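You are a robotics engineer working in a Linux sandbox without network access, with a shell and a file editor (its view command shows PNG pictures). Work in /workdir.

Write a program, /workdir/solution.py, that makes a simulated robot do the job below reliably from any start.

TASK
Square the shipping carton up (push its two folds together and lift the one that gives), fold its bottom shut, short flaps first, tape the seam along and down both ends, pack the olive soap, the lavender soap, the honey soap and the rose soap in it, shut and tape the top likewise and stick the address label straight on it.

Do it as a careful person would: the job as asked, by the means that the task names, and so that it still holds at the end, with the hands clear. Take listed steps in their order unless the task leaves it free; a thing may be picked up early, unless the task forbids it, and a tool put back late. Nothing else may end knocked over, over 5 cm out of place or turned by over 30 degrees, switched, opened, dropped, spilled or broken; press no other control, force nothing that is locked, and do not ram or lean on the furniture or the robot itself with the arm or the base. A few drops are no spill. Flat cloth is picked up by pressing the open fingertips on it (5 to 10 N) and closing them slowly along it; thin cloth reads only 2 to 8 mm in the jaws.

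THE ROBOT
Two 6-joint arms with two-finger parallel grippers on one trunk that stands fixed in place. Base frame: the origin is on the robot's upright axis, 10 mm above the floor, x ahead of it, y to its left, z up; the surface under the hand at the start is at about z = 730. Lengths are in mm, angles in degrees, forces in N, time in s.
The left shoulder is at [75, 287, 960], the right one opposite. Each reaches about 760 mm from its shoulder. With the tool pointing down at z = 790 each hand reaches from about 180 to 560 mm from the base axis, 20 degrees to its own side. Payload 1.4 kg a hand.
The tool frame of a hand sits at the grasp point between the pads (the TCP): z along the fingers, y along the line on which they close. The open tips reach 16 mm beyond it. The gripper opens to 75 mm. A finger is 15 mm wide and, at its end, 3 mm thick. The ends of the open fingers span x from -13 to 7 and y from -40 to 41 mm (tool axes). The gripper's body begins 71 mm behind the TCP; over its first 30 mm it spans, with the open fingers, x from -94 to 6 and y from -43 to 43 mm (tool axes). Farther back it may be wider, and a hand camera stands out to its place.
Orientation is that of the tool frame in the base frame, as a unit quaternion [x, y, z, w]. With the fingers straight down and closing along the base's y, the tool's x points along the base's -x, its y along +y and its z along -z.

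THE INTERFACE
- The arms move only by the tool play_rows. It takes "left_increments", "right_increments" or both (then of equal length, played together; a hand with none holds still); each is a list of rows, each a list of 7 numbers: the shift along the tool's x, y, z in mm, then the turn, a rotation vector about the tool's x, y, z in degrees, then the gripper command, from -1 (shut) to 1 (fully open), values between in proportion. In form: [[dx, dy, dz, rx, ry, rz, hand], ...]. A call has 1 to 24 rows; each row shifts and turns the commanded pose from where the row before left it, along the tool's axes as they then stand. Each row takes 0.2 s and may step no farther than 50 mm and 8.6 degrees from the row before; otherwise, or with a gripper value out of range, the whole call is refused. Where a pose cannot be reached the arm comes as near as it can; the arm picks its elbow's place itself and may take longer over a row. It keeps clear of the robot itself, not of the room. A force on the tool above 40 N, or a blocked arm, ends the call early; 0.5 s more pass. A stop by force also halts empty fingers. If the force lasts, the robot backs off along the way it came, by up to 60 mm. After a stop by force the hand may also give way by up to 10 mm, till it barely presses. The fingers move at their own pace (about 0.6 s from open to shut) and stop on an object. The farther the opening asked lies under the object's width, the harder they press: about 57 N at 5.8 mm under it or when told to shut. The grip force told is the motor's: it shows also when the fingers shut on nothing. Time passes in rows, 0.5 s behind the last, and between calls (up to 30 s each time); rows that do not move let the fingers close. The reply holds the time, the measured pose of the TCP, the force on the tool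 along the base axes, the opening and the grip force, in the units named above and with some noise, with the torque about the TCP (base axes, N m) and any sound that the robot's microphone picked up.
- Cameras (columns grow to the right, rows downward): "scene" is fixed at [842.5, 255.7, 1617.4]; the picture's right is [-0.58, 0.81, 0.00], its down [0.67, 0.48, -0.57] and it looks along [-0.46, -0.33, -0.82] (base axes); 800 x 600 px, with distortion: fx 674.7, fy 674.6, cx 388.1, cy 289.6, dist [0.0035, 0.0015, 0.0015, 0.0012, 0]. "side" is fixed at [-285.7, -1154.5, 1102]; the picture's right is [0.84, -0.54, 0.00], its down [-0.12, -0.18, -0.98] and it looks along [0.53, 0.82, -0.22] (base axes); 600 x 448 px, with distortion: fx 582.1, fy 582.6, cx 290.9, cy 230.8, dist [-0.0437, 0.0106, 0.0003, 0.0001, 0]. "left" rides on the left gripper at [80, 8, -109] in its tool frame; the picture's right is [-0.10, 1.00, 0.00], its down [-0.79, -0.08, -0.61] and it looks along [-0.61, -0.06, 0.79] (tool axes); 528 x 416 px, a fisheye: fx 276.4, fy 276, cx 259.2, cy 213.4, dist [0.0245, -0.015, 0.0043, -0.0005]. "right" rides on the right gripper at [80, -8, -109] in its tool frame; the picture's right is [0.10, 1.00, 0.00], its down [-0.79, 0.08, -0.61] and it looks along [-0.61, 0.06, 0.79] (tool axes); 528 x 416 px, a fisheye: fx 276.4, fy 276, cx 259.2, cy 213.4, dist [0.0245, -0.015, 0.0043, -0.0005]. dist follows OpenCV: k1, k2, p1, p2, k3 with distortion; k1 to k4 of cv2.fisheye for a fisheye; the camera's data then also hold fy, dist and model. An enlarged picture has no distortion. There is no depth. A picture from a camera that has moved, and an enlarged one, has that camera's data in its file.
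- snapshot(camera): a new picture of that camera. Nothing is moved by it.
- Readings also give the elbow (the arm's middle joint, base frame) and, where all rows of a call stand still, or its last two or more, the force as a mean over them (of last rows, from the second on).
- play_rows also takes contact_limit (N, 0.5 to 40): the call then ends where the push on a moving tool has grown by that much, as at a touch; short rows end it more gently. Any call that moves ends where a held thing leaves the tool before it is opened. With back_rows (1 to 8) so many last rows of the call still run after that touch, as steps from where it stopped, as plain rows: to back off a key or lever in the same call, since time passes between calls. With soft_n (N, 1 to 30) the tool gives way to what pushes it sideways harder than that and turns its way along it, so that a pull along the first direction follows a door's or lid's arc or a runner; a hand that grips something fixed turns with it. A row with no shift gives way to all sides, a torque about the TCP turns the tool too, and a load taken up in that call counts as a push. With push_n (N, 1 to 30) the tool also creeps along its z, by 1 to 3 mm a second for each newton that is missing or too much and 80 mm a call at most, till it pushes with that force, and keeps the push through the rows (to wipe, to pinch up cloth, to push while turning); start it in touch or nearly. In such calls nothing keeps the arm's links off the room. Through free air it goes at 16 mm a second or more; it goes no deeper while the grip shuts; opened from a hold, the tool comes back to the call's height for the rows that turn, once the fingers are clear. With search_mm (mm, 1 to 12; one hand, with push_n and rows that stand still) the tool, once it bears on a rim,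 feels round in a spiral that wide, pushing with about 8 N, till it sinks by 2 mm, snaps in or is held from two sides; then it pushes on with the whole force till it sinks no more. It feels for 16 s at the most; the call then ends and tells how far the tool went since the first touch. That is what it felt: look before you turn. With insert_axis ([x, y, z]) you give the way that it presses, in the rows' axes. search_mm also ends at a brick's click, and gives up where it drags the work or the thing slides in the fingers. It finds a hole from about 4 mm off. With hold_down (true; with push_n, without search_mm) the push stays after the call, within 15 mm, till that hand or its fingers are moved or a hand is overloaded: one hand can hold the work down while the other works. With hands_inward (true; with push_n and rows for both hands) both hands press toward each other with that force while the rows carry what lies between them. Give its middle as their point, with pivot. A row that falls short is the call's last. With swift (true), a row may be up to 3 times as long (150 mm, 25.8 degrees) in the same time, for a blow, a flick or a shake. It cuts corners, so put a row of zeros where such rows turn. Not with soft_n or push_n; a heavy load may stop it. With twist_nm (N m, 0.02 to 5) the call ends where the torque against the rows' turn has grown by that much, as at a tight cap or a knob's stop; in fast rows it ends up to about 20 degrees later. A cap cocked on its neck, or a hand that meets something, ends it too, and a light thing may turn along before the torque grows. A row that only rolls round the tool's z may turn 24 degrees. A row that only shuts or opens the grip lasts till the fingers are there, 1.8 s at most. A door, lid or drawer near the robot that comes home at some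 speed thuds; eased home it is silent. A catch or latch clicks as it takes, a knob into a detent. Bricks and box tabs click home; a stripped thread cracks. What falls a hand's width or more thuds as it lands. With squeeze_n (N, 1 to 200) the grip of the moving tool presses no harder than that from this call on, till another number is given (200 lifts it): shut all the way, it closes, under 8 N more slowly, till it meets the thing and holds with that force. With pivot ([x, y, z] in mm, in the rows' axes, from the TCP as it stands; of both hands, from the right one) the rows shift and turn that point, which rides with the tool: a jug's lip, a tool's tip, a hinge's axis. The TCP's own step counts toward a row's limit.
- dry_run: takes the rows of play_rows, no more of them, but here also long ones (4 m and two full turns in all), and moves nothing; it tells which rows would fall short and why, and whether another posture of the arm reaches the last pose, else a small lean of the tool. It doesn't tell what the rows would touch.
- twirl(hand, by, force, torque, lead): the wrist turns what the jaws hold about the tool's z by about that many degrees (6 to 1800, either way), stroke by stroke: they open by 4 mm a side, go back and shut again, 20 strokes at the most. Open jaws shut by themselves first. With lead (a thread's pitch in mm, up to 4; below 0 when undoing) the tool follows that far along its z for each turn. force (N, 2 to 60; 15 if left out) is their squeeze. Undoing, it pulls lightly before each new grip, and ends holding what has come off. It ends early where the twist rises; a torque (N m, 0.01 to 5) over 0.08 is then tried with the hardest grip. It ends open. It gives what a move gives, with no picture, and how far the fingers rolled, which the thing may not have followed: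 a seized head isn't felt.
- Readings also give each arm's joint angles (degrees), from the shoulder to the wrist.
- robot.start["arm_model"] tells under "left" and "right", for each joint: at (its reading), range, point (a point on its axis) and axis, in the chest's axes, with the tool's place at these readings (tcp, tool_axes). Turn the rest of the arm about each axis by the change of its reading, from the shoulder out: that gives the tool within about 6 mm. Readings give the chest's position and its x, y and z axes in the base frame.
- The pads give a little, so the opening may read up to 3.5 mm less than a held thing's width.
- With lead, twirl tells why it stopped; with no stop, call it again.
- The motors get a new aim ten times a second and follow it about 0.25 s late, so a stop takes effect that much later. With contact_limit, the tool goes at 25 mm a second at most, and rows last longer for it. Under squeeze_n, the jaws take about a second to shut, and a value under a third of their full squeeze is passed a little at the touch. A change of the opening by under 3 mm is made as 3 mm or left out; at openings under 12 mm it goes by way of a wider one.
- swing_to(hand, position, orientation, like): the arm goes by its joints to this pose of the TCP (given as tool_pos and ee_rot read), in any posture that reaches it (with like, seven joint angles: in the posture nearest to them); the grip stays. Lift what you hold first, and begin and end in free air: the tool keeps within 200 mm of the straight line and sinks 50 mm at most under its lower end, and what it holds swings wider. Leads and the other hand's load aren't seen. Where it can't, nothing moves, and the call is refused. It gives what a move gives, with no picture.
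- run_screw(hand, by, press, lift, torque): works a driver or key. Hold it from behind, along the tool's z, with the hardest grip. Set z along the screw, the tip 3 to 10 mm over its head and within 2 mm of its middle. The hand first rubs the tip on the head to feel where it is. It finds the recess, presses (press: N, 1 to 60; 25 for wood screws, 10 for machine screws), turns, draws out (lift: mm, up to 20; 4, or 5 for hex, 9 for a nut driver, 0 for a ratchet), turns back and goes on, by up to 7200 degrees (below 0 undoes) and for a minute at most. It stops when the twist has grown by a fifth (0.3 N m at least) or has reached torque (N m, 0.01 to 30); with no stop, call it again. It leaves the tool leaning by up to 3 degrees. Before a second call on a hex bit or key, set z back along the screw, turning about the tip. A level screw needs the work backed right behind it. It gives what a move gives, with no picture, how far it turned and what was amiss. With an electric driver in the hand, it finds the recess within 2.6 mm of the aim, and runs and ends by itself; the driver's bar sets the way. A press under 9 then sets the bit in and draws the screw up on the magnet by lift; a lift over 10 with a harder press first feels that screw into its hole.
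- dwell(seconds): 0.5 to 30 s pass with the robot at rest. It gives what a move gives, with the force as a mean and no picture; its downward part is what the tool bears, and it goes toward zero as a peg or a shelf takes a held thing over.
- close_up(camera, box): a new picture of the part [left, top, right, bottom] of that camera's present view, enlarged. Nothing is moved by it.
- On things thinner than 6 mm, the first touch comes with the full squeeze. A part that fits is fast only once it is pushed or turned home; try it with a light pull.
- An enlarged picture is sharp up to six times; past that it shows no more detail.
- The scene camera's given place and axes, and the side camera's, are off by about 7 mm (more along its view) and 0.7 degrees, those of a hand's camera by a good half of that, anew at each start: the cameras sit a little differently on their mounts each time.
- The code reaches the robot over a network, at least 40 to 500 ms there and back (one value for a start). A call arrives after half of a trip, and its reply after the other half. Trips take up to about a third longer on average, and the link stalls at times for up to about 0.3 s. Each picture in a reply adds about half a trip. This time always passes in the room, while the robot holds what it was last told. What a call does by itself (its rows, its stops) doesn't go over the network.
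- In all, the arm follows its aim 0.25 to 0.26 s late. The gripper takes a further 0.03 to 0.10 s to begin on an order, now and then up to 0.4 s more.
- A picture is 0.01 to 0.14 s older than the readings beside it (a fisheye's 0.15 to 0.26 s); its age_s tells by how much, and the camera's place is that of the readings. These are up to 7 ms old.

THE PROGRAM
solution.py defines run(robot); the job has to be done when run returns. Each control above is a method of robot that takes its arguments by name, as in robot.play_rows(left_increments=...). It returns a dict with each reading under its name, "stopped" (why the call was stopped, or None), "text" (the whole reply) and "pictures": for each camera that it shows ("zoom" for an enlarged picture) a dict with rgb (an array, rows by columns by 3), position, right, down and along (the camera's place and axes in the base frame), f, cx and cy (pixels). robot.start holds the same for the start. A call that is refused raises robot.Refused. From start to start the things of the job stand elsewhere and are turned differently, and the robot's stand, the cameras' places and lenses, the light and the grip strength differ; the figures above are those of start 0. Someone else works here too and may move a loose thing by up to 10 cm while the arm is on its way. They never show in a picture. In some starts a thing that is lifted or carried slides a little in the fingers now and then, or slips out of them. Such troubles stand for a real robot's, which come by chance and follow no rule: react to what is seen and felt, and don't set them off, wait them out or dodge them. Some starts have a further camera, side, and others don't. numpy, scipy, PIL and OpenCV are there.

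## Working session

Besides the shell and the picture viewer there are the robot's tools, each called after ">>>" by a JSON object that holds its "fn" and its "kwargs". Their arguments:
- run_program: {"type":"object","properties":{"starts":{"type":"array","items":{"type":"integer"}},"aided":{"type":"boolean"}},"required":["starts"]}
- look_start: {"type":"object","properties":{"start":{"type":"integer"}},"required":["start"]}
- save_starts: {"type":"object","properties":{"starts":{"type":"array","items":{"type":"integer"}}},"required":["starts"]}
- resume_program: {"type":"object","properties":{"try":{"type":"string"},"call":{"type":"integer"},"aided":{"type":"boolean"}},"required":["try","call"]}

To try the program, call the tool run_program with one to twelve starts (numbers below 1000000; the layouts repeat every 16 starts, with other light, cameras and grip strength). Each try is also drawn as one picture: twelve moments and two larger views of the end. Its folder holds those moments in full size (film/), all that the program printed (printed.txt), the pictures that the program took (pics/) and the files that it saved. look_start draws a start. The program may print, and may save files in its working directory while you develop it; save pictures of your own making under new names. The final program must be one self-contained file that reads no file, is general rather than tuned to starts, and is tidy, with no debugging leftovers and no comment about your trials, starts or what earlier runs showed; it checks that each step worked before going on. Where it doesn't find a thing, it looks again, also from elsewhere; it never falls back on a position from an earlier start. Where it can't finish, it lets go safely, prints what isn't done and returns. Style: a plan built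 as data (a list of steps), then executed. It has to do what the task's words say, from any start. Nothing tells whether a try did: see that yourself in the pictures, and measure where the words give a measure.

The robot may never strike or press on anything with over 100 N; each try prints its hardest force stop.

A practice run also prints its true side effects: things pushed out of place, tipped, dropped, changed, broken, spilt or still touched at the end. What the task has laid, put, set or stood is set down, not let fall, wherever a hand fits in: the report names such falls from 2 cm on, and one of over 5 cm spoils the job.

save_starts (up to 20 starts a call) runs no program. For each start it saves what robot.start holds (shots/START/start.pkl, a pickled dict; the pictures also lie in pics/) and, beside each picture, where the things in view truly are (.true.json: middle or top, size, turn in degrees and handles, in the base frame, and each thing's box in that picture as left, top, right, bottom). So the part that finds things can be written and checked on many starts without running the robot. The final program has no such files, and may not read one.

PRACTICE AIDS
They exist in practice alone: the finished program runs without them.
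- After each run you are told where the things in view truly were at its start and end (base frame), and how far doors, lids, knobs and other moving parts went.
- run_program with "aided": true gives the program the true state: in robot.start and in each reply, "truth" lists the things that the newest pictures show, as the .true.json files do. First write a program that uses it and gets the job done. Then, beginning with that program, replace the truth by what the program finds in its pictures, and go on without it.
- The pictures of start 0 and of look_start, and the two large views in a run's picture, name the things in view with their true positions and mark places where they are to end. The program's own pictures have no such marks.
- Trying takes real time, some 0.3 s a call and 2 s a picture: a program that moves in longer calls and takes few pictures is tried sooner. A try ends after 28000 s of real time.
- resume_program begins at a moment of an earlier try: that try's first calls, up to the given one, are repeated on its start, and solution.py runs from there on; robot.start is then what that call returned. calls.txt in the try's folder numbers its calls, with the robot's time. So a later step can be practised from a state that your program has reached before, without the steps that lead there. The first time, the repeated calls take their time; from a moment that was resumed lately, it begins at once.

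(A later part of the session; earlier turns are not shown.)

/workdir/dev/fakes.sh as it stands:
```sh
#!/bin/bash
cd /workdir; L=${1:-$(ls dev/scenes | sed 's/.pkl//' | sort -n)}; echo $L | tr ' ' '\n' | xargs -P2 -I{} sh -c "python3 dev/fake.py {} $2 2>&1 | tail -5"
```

View /workdir/dev/m.png

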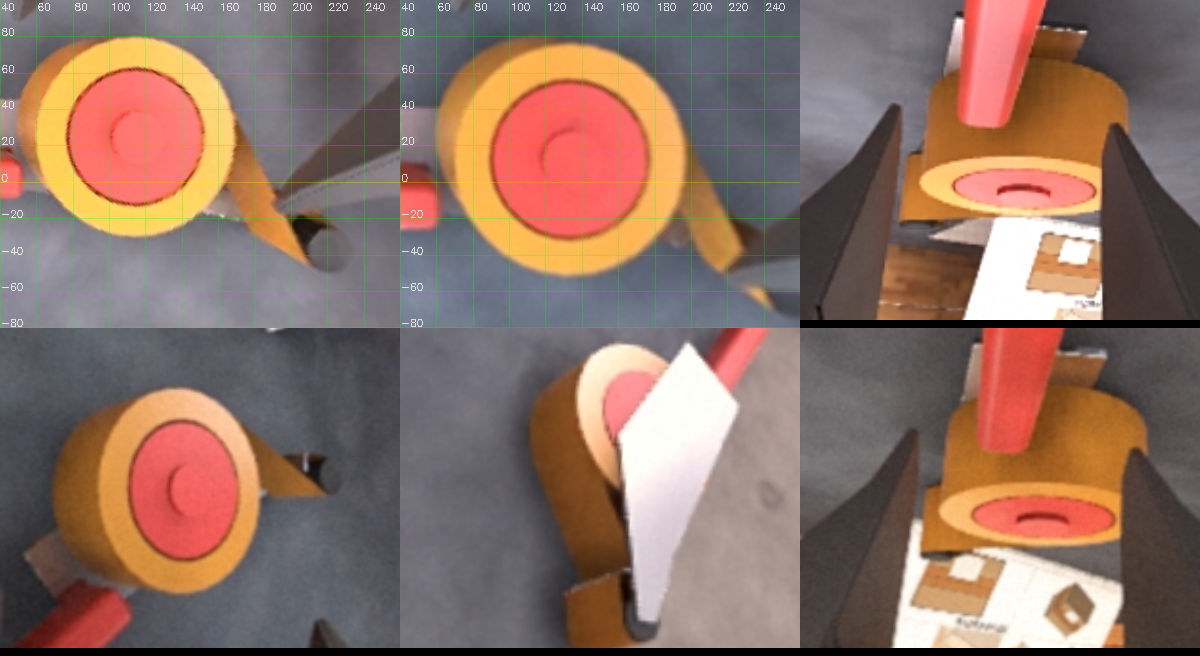

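```bash
cd /workdir && wc -l src/* && ls dev runs | tail -120
```

```text
   213 src/a_kin.py
   192 src/ab_room.py
   262 src/b_rig.py
   210 src/c_cal.py
   248 src/d_see.py
   120 src/dd_things.py
   104 src/de_carton.py
   152 src/e_job.py
   174 src/eb_square.py
   208 src/f_flaps.py
   241 src/g_tape.py
    99 src/h_turn.py
   187 src/i_soap.py
   165 src/j_label.py
   180 src/k_site.py
    84 src/z_plan.py
  2839 total
018_start7
019_start7
020_start7
021_start7
022_start7
023_start7
024_start7
025_start7
026_start7
027_start7
028_start7
029_start7
030_start7
031_start7
032_start7
033_start7
034_start7
035_start7
036_start7
037_start7
038_start7
039_start7
040_start7
041_start7
042_start7
043_start7
044_start7
045_start7
046_start0
046_start14
046_start29
046_start34
046_start5
046_start9
047_start17
047_start19
047_start20
047_start21
047_start22
047_start24
047_start28
048_start10
048_start11
048_start15
048_start7
049_start10
050_start7
051_start10
051_start11
051_start2
052_start10
053_start11
054_start10
055_start11
056_start11
057_start11
058_start11
059_start11
059_start13
059_start3
060_start11
061_start11
062_start11
062_start13
062_start14
063_start11
064_start11
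065_start49
065_start50
065_start51
065_start53
065_start54
065_start61
065_start62
065_start63
066_start62
067_start53
068_start64
068_start65
068_start67
068_start68
068_start69
068_start70
068_start71
068_start72
068_start73
068_start74
068_start76
068_start77
069_start25
069_start9
070_start64
071_start64
072_start64
073_start80
073_start82
073_start84
073_start85
073_start86
073_start89
073_start91
073_start92
073_start94
073_start95
074_start64
075_start64
076_start64
077_start91
078_start101
078_start102
078_start103
078_start104
078_start106
078_start109
078_start110
078_start111
078_start96
078_start97
078_start98
078_start99
```

```bash
cd /workdir && cat src/g_tape.py
```

```text
# ---------------------------------------------------------------- taping

ROLLER = vec(220, -33, 29)  # in the gun's frame
OVER, BESIDE = 12, 126  # where the roller's middle is as it touches the carton's top or its end
DOWN_END = (12, 20, 28)  # how far below the top the tape is looked for
GUN_BALLS = np.array([(x, 0, 29, 20) for x in (-60, -25, 10, 45)] + [(195, -15, 29, 32)]
                     + [(115 + 30 * cs(a), 25 + 30 * sn(a), 29, 36) for a in range(0, 360, 60)])
HUB = np.array([(115, 25, 54) + 36.5 * level(a) for a in range(0, 360, 10)])
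GUN_GRASP = pose((32, 0, 25), rotv(Y * -20) @ axes(-Z, -Y))
SLIDING_GRASPS = np.array([GUN_GRASP] + [pose((x, 0, z), rotv(Y * pitch) @ axes(-Z, Y)) for x, z, pitch in
                                         ((-12, 27, 0), (-12, 27, -20), (-12, 27, -35), (14, 32, 0))])
STROKE = ((BESIDE + 25, -55, -15), (BESIDE, -12, -15), (104, OVER, 5), (10, OVER, 15), (-40, OVER, 35), (-90, OVER, 52),
          (-BESIDE, 0, 55), (-BESIDE, -55, 55), (-BESIDE - 40, -55, 15))  # the roller's x and z, the gun's pitch
BRACES = list(product((-85, -70, -55, -40), (35, 45, 55, 65), range(-75, 1, 15), range(0, 360, 30)))  # x, tilt, way, roll
BRACE_POSES = np.array([touching(vec(x, 58, 0), rotv(Z * way) @ rotv(Y * -tilt) @ down(roll)) for x, tilt, way, roll in BRACES])


def gun_at(top, stops):
    """The gun with its roller over the seam, set to be drawn toward -x; at pitch 0 its handle is upright."""
    return np.expand_dims(top, -3) @ np.array([touching(vec(x, 0, z), rotv(Y * -pitch) @ axes(-Y, X), ROLLER)
                                               for x, z, pitch in stops])


def stroke_marks(rig, tops, without=()):
    """How easily cartons with these tops are taped."""
    guns, room = gun_at(tops, STROKE), Room(rig.table, rig.solids("carton", "gun", *without))
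    clear = (distance(carried(guns, GUN_BALLS[:, :3]), room.solids) - GUN_BALLS[:, 3]).min((1, 2))
    return np.minimum(room.ease("right", guns @ GUN_GRASP, 22), clear)


def pick_marks(rig, low):
    """How easily the right hand comes down on the gun's handle, in each of some poses."""
    return Room(rig.table, rig.solids("gun")).ease("right", np.stack([shift(0, 0, 60) @ low, low], 1), 60)


def brace_way(rig, top, without=()):
    """The left hand's way onto the carton's corner, beside the gun as it goes down the end."""
    ending = gun_at(top, STROKE[3:-1])
    taping = sweep("right", [*ending, *gun_at(top, [(-BESIDE - 9, -10, 55), STROKE[-1]])] @ GUN_GRASP, 22, margin=8)
    guns = [solid for gun in ending for solid in moved(GUN, gun)]
    room = Room(rig.table, rig.solids("carton", *without) + guns, taping, -20 * Z)
    braces = top @ BRACE_POSES
    low = (FINGERS[:, :3] @ braces[:, 2, :3].T).min(0) - 16 * braces[:, 2, 2]
    braces[:, 2, 3] -= low
    return room.choose("left", np.stack([shift(0, 0, 40) @ braces, braces], 1), "the carton's corner",
                       dislike=vec(*(tilt / 10 - x / 10 for x, tilt, *_ in BRACES)) + 50 * (low < -6))


def rehearse_tape(rig, box, rim, without=()):
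    top = box @ shift(0, 0, rim + 4)
    check(stroke_marks(rig, top[None], without)[0] > (1 if without else -6), "there is no room to draw the tape gun along")
    brace_way(rig, top, without)


def hold_gun(hand, held):
    hand.take("gun", held, 4.2, (100, 10, 27), GUN_BALLS)


def gun_seat(view, tool):
    """The gun's pose in the tool's axes, by its red hub, or None where that does not show."""
    def seat(values):
        return inv(GUN_GRASP) @ turn(Y, values[1], GUN_GRASP[:3, 3]) @ turn(Z, values[2], GUN_GRASP[:3, 3]) @ shift(values[0])

    layer = evidence(view, lambda *tint: 2 * np.maximum(red_look(*tint), 0) - 1)
    values, shown, amiss = fit([view], [[layer]], lambda v: [[apply(tool @ seat(v), HUB)]], (0, 0, 0), (4, 4, 3), 25)
    log_held(JOB[0], view, values, shown, amiss)
    return seat(values) if shown > 0.35 and amiss < 0.2 else None


def see_held_gun(job):
    """See how the gun sits in the fingers."""
    hand = job.rig["right"]
    view = job.look("right")
    seat = gun_seat(view, view.place @ inv(hand.mount @ hand.mount_error))
    check(17 < hand.width < 27 and seat is not None, "the tape gun is not in the fingers")
    hold_gun(hand, seat)


def grip_gun(job, grasp):
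    rig = job.rig
    job.hover("right", "gun", grasp, 60)
    rig.move({"right": job.scene["gun"] @ grasp}, speed=80)
    rig.grip({"right": 0})
    check(17 < rig["right"].width < 27, "the tape gun is not in the fingers")


def slide_gun(job, places, dislike=0.0):
    """Slide the gun over the table to the best of some places."""
    rig, scene = job.rig, job.scene
    marks = np.array([np.minimum(pick_marks(rig, places @ grasp), pick_marks(rig, scene["gun"] @ grasp[None]))
                      for grasp in SLIDING_GRASPS])
    check(marks.max() > 1, "no hand can turn the tape gun")
    way, k = np.unravel_index(np.where(marks < 1, -999, marks - dislike).argmax(), marks.shape)
    grasp = SLIDING_GRASPS[way]
    log('  dock', rel(scene["gun"], places[k]), way, round(marks[way, k]))
    grip_gun(job, grasp)
    rig.move({"right": [blend(scene["gun"], places[k], s) @ grasp for s in (0.5, 1)]}, speed=80, spin=30)
    rig.grip({"right": 60})
    rig.move({"right": shift(0, 0, 60) @ places[k] @ grasp})
    scene.note("gun", places[k])
    scene.find("gun", [job.look("right")], places[k])


def take_gun(job):
    """Take the gun as the taping needs it; where the wrist does not turn so far, turn the gun first."""
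    rig, hand, scene = job.rig, job.rig["right"], job.scene
    if hand.holds == "gun":
        return
    job.see("gun", ["right"])
    job.gun_home = scene["gun"] if job.gun_home is None else job.gun_home
    if pick_marks(rig, scene["gun"] @ GUN_GRASP[None])[0] < 8:
        moves = np.array(list(product(range(-60, 61, 30), range(-90, 91, 30), range(-20, 81, 10))))
        places = np.array([slid(scene["gun"], move) for move in moves])
        balls = carried(places, GUN_BALLS[:, :3])
        slide_gun(job, places, np.abs(moves) @ (0.03, 0.03, 0.05) + 3 * wanting(pick_marks(rig, places @ GUN_GRASP), 10, 22)
                  + wanting((distance(balls, rig.solids("gun")) - GUN_BALLS[:, 3]).min(1), 15, 90)
                  + wanting(scene.inland(balls[:, 2:]).min(1), 0, 40))
    grip_gun(job, GUN_GRASP)
    scene.forget("gun")
    hold_gun(hand, inv(GUN_GRASP))
    rig.move({"right": shift(0, 0, 70) @ hand.goal}, speed=80)
    see_held_gun(job)


def put_gun_down(job):
    rig, hand, place = job.rig, job.rig["right"], job.scene["gun"]
    if hand.holds != "gun":
        return
    rig.travel("right", shift(0, 0, 70) @ place @ inv(hand.held))
    see_held_gun(job)
    low = place @ inv(hand.held)
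    rig.move({"right": shift(0, 0, 15) @ low}, speed=80)
    rig.move({"right": low}, speed=30)
    hand.release()
    rig.move({"right": low})
    rig.grip({"right": 60})
    rig.move({"right": shift(0, 0, 60) @ low})
    job.scene.note("gun", place)
    job.scene.find("gun", [job.look("right")], place)


def return_gun(job):
    """Leave the gun as it was found."""
    for _ in range(3):
        gap, angle = apart(job.scene["gun"], job.gun_home)
        if gap < 15 and angle < 7:
            return
        job.see("gun", ["right"])
        slide_gun(job, job.gun_home[None])
    raise Trouble("the tape gun does not lie as it did")


def tape(job):
    """Lay tape up one end, along the seam and down the other end, and cut it; the left hand keeps the carton shut."""
    rig, left, right = job.rig, job.rig["left"], job.rig["right"]
    if job.taped == job.rim:
        with suppress(Trouble):
            return check_tape(job)
    shove_box(job, job.sites["work"], lambda: rehearse_tape(rig, job.box, job.rim))
    take_gun(job)
    top = job.box @ shift(0, 0, job.rim + 4)
    along = top[:3, 0]

    def draw(stops, force=(0, 0, 0), speed=50):
        rig.move({"right": gun_at(top, stops) @ inv(right.held)}, speed=speed,
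                 push={"right": (vec(*force), apply(right.held, ROLLER))})
        log_roller(job, top, stops)

    brace = brace_way(rig, top)
    hold = [top @ touching(vec(-80, 0, up), rotv(Y * -40) @ axes(-Z, Y)) for up in (60, 30, 0)]
    left.opening = 64
    rig.travel("left", hold[0])
    rig.move({"left": hold[1:2 + (job.taped == job.rim)]}, speed=50)
    force = 0
    for most in (14, 22, 22):
        force = min(most, force + 29 - left.force[2])
        rig.move({"left": hold[2]}, speed=40, push={"left": (-force * Z, TIP)})
    log('   hold', round(force), I(left.force))
    job.note_box(flaps=(90, 90, 90, 90))
    rig.travel("right", gun_at(top, STROKE)[0] @ inv(right.held))
    see_held_gun(job)
    draw([(BESIDE, -55, -15)])
    draw([(BESIDE, -55, -15), (BESIDE, -12, -15)], -4 * along, 40)
    draw([(BESIDE - 3, -10, -15), (BESIDE - 5, 4, -10), (110, 10, 0)])
    draw([(104, OVER, 5), (10, OVER, 15)], -6 * Z)
    job.taped = job.rim
    rig.ease_off("left")
    rig.move({"left": pose(-40 * along) @ hold[0]})
    left.opening = 0
    rig.travel("left", brace[0])
    rig.move({"left": brace[1]}, speed=50)
    rig.move({"left": brace[1]}, push={"left": (-20 * Z, TIP)})
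    log('   brace', I(apply(inv(top) @ brace[1], TIP)), I(apply(inv(top) @ left.pose, TIP)), I(left.force @ top[:3, :3]))
    draw([(-40, OVER, 35), (-90, OVER, 52), (-102, OVER, 53)], -6 * Z)
    draw([(-112, OVER, 54), (-BESIDE - 6, 6, 55), (-BESIDE - 9, -16, 55)])
    draw([(-BESIDE, -16, 55), (-BESIDE, -55, 55)], 4 * along, 40)
    log('   brace', I(apply(inv(top) @ left.pose, TIP)), I(left.force @ top[:3, :3]))
    draw([(-BESIDE, -55, 30)], 2 * along)
    draw([(-BESIDE - 40, -55, 15)])
    rig.ease_off("left")
    rig.move({"left": brace[0]})
    job.free("left")
    draw([(-BESIDE - 40, 40, 15)], speed=120)
    put_gun_down(job)
    check_tape(job)


def taped_share(views, face, along):
    """The share of a line on one of the carton's faces that some view shows more orange than the card on both sides."""
    points, more = apply(face, grid(along, (-50, -8, 8, 50), 0)), np.full(len(along), -np.inf)
    for view in views:
        orange = view.sample(points, cv2.blur(view.tints[0] + view.tints[1], (3, 3)))
        clear = view.sample(points, view.clear).min(1) > 0.9
        more = np.maximum(more, np.where(clear, orange[:, 1:3].min(1) - orange[:, ::3].mean(1), -np.inf))
    if len(views) and more.min() < 0.2: log('  orange', I(100 * more[np.isfinite(more)]))
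    return np.sum(more > 0.1) / max(np.isfinite(more).sum(), 1)


def shows_tape(job, views, sides, face, along, **sight):
    """Whether tape lies along a line. Glare takes its colour away, so it is also looked at from elsewhere."""
    while len(views) < 4 and taped_share(views, face, along) < 0.85:
        views.append(job.watch(sides, apply(face, [(along[0], -50, 0), (along[-1], 50, 0)]), earlier=views, **sight))
        record(job, 'tape', views[-1:], end=face)
    return taped_share(views, face, along) > 0.6


def end_face(way):
    """One of the carton's ends, from the middle of its shut top: x leads down it and z out of it."""
    return turn(Z, way) @ shift(114, 0, 0) @ turn(Y, 90)


def check_tape(job):
    job.flaps = [90] * 4
    views = job.see_carton(["right"])
    top = job.box @ shift(0, 0, job.rim + 4)
    check(shows_tape(job, views, SIDES, top, range(-100, 101, 20)), "the tape does not cover the seam")
    for side, way in (("right", 0), ("left", 180)):
        end = top @ end_face(way)
        check(shows_tape(job, [], [side], end, DOWN_END, steep=35, far=260, toward=end[:3, 2]), "the tape does not go down an end")
```

```bash
cd /workdir && (SHOW=FAIL dev/fakes.sh > /tmp/fakes.out 2>&1 &) ; cat src/dd_things.py src/e_job.py src/z_plan.py
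```

```text
# ---------------------------------------------------------------- the things on the table
# Each has a frame on the table's top.

HERE = np.eye(4)


def drum(middle, radius, low, high):
    return [block(pose((*middle, 0), rotv(Z * a)), (-radius, -0.26 * radius, low), (radius, 0.26 * radius, high))
            for a in range(0, 180, 30)]


# The flat carton: the origin lies under the middle of its lower long wall, x points to the fold that gives.
FLAT = [block(HERE, (-111, -121, 0), (261, 121, 10))]
# The tape gun: the origin lies under its handle, x points to the roller.
GUN_RED = [block(HERE, (-74, -11.5, 13), (51, 11.5, 45))] + drum((115, 25), 36, 49, 55)
GUN_ROLL = drum((115, 25), 54, 5, 53)
GUN = [GUN_RED[0], block(HERE, (55, -31, 0), (170, 80, 55)), block(HERE, (170, -46, 0), (233, 14, 55))]
# The label: x runs along it toward the feeder's back; its first 24 mm hang free.
LABEL = [block(HERE, (-45, -30, 74.5), (45, 30, 75.5))]
FEEDER = LABEL + [block(HERE, (-14, -59, 0), (92, 59, 75)), block(HERE, (-22, -50, 70), (-14, 50, 75))]
LEAFLET = [block(turn(Z, way) @ shift(-96, 0, 0) @ turn(Y, 20), (0, -210, 0), (5, 210, 282)) for way in (0, 180)]
SOAP = [block(HERE, (-44, -26.5, 0), (44, 26.5, 33))]
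SOAP_ON_SIDE = [block(HERE, (-44, -16.5, 0), (44, 16.5, 53))]
SOAP_HUES = {"olive": 103, "lavender": -64, "honey": 83, "rose": -8}
WALLS = [block(HERE, (-900, 0, -700), (1500, 400, 1500)), block(HERE, (840, -1500, -700), (1500, 0, 1500))]


class Kind:
    """How a rigid thing looks: pairs of a colour and the solids that have it, where to cut them, how they may be turned."""

    def __init__(self, solids, looks, heights, yaws, least=0.35):
        self.solids, self.looks, self.heights, self.yaws = solids, looks, heights, yaws
        self.least = least  # the share of it that has to show


KINDS = {
    "leaflet": Kind(LEAFLET, [(paper_look, LEAFLET[:1])], (10, 70, 130, 190, 250), range(-60, 61, 4), 0.15),
    "carton": Kind(FLAT, [(card_look, FLAT)], (6,), range(-150, 30, 5)),
    "gun": Kind(GUN, [(red_look, GUN_RED), (roll_look, GUN_ROLL)], (35, 51), range(0, 360, 10)),
    "label": Kind(FEEDER, [(paper_look, LABEL)], (75,), range(-90, 90, 10)),
    **{name: Kind(SOAP, [(soap_look, SOAP)], (8, 28), range(-90, 90, 10)) for name in SOAP_HUES},
}


def soap_hue(views, soap):
    ends = apply(soap, grid((-38, -30, 30, 38), (-16, 0, 16), 26))
    colour = np.zeros(2)
    for view in views:
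        sure = view.sample(ends, view.clear) * (view.place[2, 3] - soap[2, 3])**2 / apart(view.place, soap)[0]**3
        colour += [(view.sample(ends, tint) * sure).sum() for tint in view.tints[:2]]
    return heading(colour)


class Scene:
    """Where the things lie, as last seen."""

    def __init__(self, rig):
        self.rig, self.places, self.corner, self.casts = rig, {}, None, {}

    def __getitem__(self, name):
        return self.places[name]

    def note(self, name, place, solids=None):
        self.places[name] = place
        self.rig.things[name] = moved(solids or KINDS[name].solids, place)

    def forget(self, name):
        self.rig.things.pop(name, None)

    def inland(self, points):
        """How far points lie inside the table's edges."""
        p = apply(inv(self.corner), points)
        return np.minimum.reduce([p[..., 0], 840 - p[..., 0], -p[..., 1], 1390 + p[..., 1]])

    def on_table(self, eye, rays):
        return self.inland(eye + rays * (self.rig.table - eye[2]) / np.minimum(rays[..., 2:], -1e-3)) > 8

    def layers(self, name, views, look, middle=None):
        others = [solid for other, own in self.rig.things.items() if other not in (name, "walls") for solid in own]
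        return [evidence(view, look, others, middle, self.on_table) for view in views]

    def find_table(self, views):
        self.casts = {side: colour_cast([view for view in views if view.side == side], self.rig.table) for side in SIDES}
        for view in views:
            view.tints = tints(view, self.casts[view.side])
        self.corner = table_corner(views, self.rig.table, [])
        self.note("walls", self.corner, WALLS)

    def place_of(self, name, views, near):
        kind, where = KINDS[name], {}
        middle = None if near is None else near[:3, 3] + kind.heights[0] * Z
        shapes = [(self.layers(name, views, look, middle), solids) for look, solids in kind.looks]
        if near is not None:
            where["area"] = np.add.outer(near[:2, 3], (-130, 130))
            place, shown, amiss = settle(views, shapes, near)
        if near is None or shown < 0.6 or amiss > 0.04:
            place, shown, amiss = settle(views, shapes, search(views, shapes, kind.heights, self.rig.table, yaws=kind.yaws, **where))
        if name in SOAP_HUES and amiss > 0.06:
            on_side = settle(views, [(shapes[0][0], SOAP_ON_SIDE)], place)
            place, shown, amiss = on_side if on_side[2] < amiss / 2 else (place, shown, amiss)
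        log_fit(self, name, views, near, place, shown, amiss)
        return place if shown > kind.least and amiss < 0.2 * shown else None

    def which_soap(self, hue, sought):
        """Of two soaps that are much alike, it is rather the one that is sought or has not been seen yet."""
        return min(SOAP_HUES, key=lambda name: abs(wrap(SOAP_HUES[name] - hue)) - 25 * (name == sought) - 25 * (name not in self.places))

    def find(self, name, views, near=None):
        """Note where a thing is, anywhere or near a pose; tells whether it was found."""
        for _ in SOAP_HUES:
            place = self.place_of(name, views, near)
            if place is None:
                break
            found = self.which_soap(soap_hue(views, place), name) if name in SOAP_HUES else name
            self.note(found, place)
            if found == name:
                return True
        return False


# ---------------------------------------------------------------- what is known of the work

SIGHTS = np.array([turn(Z, way) @ turn(X, -90 - steep) @ turn(Z, roll) @ shift(0, 0, -1) @ turn(X, -14)
                   for way in range(0, 360, 15) for steep in (30, 42, 54, 66, 78) for roll in range(-90, 91, 30)])
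RESTS = np.array([(out, back, 110, 65, 0, 0) for out in (0, -20, 15, -40) for back in (-20, -35)])  # the right arm's


class Job:
    def __init__(self, robot):
        self.rig = Rig(robot)
        self.scene = Scene(self.rig)
        self.lying, self.shear, self.fold_level = None, 2, 0.0
        self.box, self.rim, self.flaps, self.taped = None, None, [0, 0, 0, 0], None
        self.sites, self.gun_home, self.attempt = {}, None, 0
        self.packed, self.handled = [], None
        self.peeled, self.label = None, None

    def look(self, side):
        view, hand = self.rig.look(side), self.rig[side]
        note_robot(view, hand.mount @ hand.mount_error)
        view.tints = tints(view, self.scene.casts[side])
        return view

    def sight(self, side, points, steep, far, earlier, toward):
        """The best pose from which a hand's camera sees some points, and how much it is disliked."""
        rig, hand, room = self.rig, self.rig[side], self.rig.room(side)
        cameras = np.concatenate([SIGHTS] * 3)
        reach = np.repeat(vec(1, 0.85, 1.2) * far, len(SIGHTS))
        dislike = np.abs(np.degrees(np.arcsin(cameras[:, 2, 3])) - steep) / 4 + np.abs(reach - far) / 40
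        dislike -= 25 * cameras[:, :3, 3] @ toward
        cameras[:, :3, 3] = points.mean(0) + cameras[:, :3, 3] * reach[:, None]
        poses = cameras @ inv(hand.mount)
        q, margin = inverse(side, poses)
        q, poses, eyes, dislike = (a[margin > 4] for a in (q, poses, cameras[:, :3, 3], dislike))
        if not len(q):
            return np.inf, side, None
        screens = [solid for own in rig.things.values() if distance(points, own).min() > 12 for solid in own]
        unseen = hidden(eyes, points, room.other[0][0], room.other[1] + 10)
        unseen |= entry(eyes[:, None], points - eyes[:, None], screens) < 1
        clearance = room.clearance(side, q, 75, hand.load)
        dislike += np.abs(q - hand.joints).max(1) / 30 + 20 * unseen.mean(1) + np.maximum(0, 45 - clearance) / 3
        dislike += 1000 * (clearance < 12) + sum(15 * step(np.linalg.norm(eyes - view.place[:3, 3], axis=1), 250, 50)
                                                 for view in earlier)
        return dislike.min(), side, poses[dislike.argmin()]

    def watch(self, sides, points, steep=60, far=380, earlier=(), toward=(0, 0, 0)):
        """A picture of some points by one of the given hands, from elsewhere than some earlier ones."""
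        rig = self.rig
        sights = [self.sight(side, np.array(points), steep, far, earlier, vec(*toward)) for side in sides]
        dislike, side, T = min(sights, key=lambda sight: sight[0])
        check(dislike < 500, "no camera gets a good view")
        rig.travel(side, T)
        if rig[side].opening < 70 and not rig[side].holds:
            rig.grip({side: 75})
        rig.rest()
        return self.look(side)

    def free(self, side, coming=()):
        """Take a hand up and out of the other's way, also of some poses that the other is going to take."""
        rig, hand, other = self.rig, self.rig[side], self.rig[OTHER[side]]
        poses = forward(side, RESTS * (1 if side == "right" else vec(-1, 1, 1, 1, 1, 1)))
        centres, radii = sweep(other.side, [other.pose, *coming], 75, other.load)
        marks = sum(Room(rig.table, rig.solids(), (centres, radii + margin)).ease(side, poses[:, None], 75, hand.load)
                    for margin in (0, 50))
        rest = poses[(marks - np.arange(len(poses))).argmax()]
        if sum(apart(rest, hand.goal)) > 5:
            rig.travel(side, rest)

    def approach(self, paths, opening):
        """Bring hands to the beginnings of their paths; any other hand gets out of the way."""
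        rig = self.rig
        for side in SIDES:
            other = OTHER[side]
            if side not in paths or other in paths and rig.room(other, *rig.things).ease(other, [paths[other][:1]])[0] < 15:
                self.free(side, paths[other])
        rig.grip(opening if isinstance(opening, dict) else dict.fromkeys(paths, opening))
        for side, path in paths.items():
            rig.travel(side, path[0])

    def either_hand(self, paths, what, opening, dislike, without=()):
        """The hand and the number of the path that are easiest, of some paths at the carton.

        A rehearsal, which leaves some things out, asks for a margin that the work itself may use up."""
        room = Room(self.rig.table, self.rig.solids("carton", *without))
        marks = np.array([room.ease(side, paths, opening) for side in SIDES])
        check(marks.max() > (1 if without else -6), f"no hand has a clear way to {what}")
        side, k = np.unravel_index(np.where(marks < 1, marks - 999, marks - dislike).argmax(), marks.shape)
        return SIDES[side], k

    def seek(self, name, sides=SIDES):
        """Find a rigid thing again: where it last was, then from elsewhere, then all over the table."""
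        scene, views = self.scene, []
        points = np.vstack([corners(solid) for solid in moved(KINDS[name].solids, scene[name])])
        for far in (330, 400):
            views.append(self.watch(sides, points, 68, far, views))
            if scene.find(name, views, scene[name]):
                return True
        views += [self.watch(SIDES, [(450, y, self.rig.table)], 66, 420) for y in (250, 0, -250, -500)]
        return scene.find(name, views)

    def see(self, name, sides=SIDES):
        check(self.seek(name, sides), f"the {name} is not to be seen")

    def hover(self, side, name, grasp, opening):
        """Go over a thing, ready to take it, and see from there that it still lies where it did."""
        rig, scene, before = self.rig, self.scene, self.scene[name]
        rig[side].opening = opening
        rig.travel(side, shift(0, 0, 60) @ before @ grasp)
        rig.rest()
        check(scene.find(name, [self.look(side)], before), f"the {name} is no longer under the hand")
        if name in SOAP_HUES and apart(before, scene[name])[1] > 90:
            scene.note(name, scene[name] @ turn(Z, 180))
        gap, angle = apart(before, scene[name])
        check(gap < 15 and angle < 10, f"the {name} has been moved")

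    def note_tube(self, lying, shear):
        self.lying, self.shear = lying, shear
        self.rig.things["carton"] = tube_solids(lying, shear)

    def note_box(self, box=None, flaps=None, shear=None):
        self.box = self.box if box is None else box
        self.flaps = self.flaps if flaps is None else list(flaps)
        self.shear = shear or self.shear
        self.rig.things["carton"] = carton_solids(self.box, self.rim, self.flaps, self.shear)

    def see_carton(self, sides=SIDES, worked=(), doubt=lambda: False):
        """Find the carton again, lying or standing, and the angles of the flaps that were worked on."""
        views = []
        for allowed in (0.12, 0.2, 0.3):
            before = self.lying if self.box is None else self.box
            if self.box is None:
                points = np.vstack([corners(solid) for solid in tube_solids(self.lying, self.shear)])
                views.append(self.watch(sides, points, 55, 420, views, -0.4 * self.lying[:3, 1]))
            else:
                self.note_box()
                points = apply(self.box, [(x, y, self.rim) for x in (-110, 0, 110) for y in (-75, 75)])
                views.append(self.watch(sides, points, earlier=views))
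            layers = self.scene.layers("carton", views, packed_look if self.packed else card_look, points.mean(0))
            if self.box is None:
                *state, shown, amiss = fit_tube(views, layers, self.lying, self.shear)
                log_carton(self, views, state, shown, amiss, worked)
                self.note_tube(*state)
            else:
                *state, shown, amiss = fit_box(views, layers, self.box, self.rim, self.flaps, self.shear, worked)
                log_carton(self, views, state, shown, amiss, worked)
                self.note_box(*state)
            surprise = vec(*apart(before, state[0])) @ (1, 2) > 60 or len(views) == 1 and doubt()
            if shown > 0.4 and amiss < allowed * shown and not surprise:
                return views
        raise Trouble("the carton is not to be made out")


# ---------------------------------------------------------------- the plan

def shutting(end):
    return [(f"fold the first short {end} flap", fold_short, 0), (f"fold the second short {end} flap", fold_short, 2),
            (f"fold the long {end} flaps", fold_long), (f"tape the {end}", tape)]


PLAN = [
    ("find the things", look_round),
    ("choose where to work", choose_sites),
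    ("move the soaps out of the way", make_room),
    ("look at the flat carton", Job.see_carton),
    ("slide the flat carton within reach", drag_flat),
    ("square the carton up", square_up),
    ("stand the carton bottom up", stand_up),
    ("bring the carton before the hands", tow_box, "work"),
    *shutting("bottom"),
    ("roll the carton onto its side", roll_box),
    ("stand the carton on its bottom", right_box),
    ("bring the carton near the soaps", tow_box, "pack"),
    *[(f"pack soap {count} of 4", pack, count) for count in (1, 2, 3, 4)],
    ("bring the carton back before the hands", tow_box, "work"),
    *shutting("top"),
    ("put the tape gun back", return_gun),
    ("stick the label on", stick_label),
    ("smooth the label down", smooth_label),
]
TRIES = 6


def withdraw(job, side):
    """Stop pressing or pinching, and draw a hand back from whatever it is near."""
    rig, hand = job.rig, job.rig[side]
    if hand.holds in ("gun", *SOAPS) and hand.width < 15:
        lost = hand.pose @ hand.held
        job.scene.note(hand.holds, pose((*lost[:2, 3], rig.table), rotv(Z * heading(lost[:3, 0]))))
        hand.release()
    rig.ease_off(side)
    if not hand.holds and hand.opening < hand.width - 1:
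        rig.grip({side: min(hand.width + 25, 75)})
    if Room(rig.table, rig.solids()).clearance(side, inverse(side, hand.pose)[0], hand.width, hand.load) < 20:
        rig.move({side: [shift(0, 0, up) @ hand.goal @ shift(0, 0, -30) for up in (10, 70)]}, speed=60)


def put_down(job, side):
    if job.rig[side].holds == "gun":
        put_gun_down(job)
    elif job.rig[side].holds in SOAPS:
        put_soap_back(job, side)


def let_go(job):
    """Leave everything standing by itself, with both hands up and away."""
    sides = sorted(SIDES, key=lambda side: bool(job.rig[side].holds))
    for do, side in [(withdraw, side) for side in sides] + [(do, side) for side in sides for do in (put_down, Job.free)]:
        with suppress(Trouble, job.rig.robot.Refused):
            do(job, side)


def carry_out(job, what, do, *arguments):
    """Try a step until it has worked, looking afresh after each mishap; tells whether it has."""
    for job.attempt in range(TRIES):
        try:
            if job.attempt and job.lying is not None:
                job.see_carton(worked=[0, 1, 2, 3] * (job.rim != RIM_SIDE))
            do(job, *arguments)
            return True
        except Exception as mishap:
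            print(f"Could not {what}: {mishap}")
            DEV_MISHAP(job, mishap)
            let_go(job)
    return False


def run(robot):
    job = Job(robot)
    for k, planned in enumerate(PLAN):
        if not carry_out(job, *planned):
            print("Not done:", "; ".join(what for what, *_ in PLAN[k:]))
            return
    let_go(job)
    print("The carton is packed, taped and labelled.")
```

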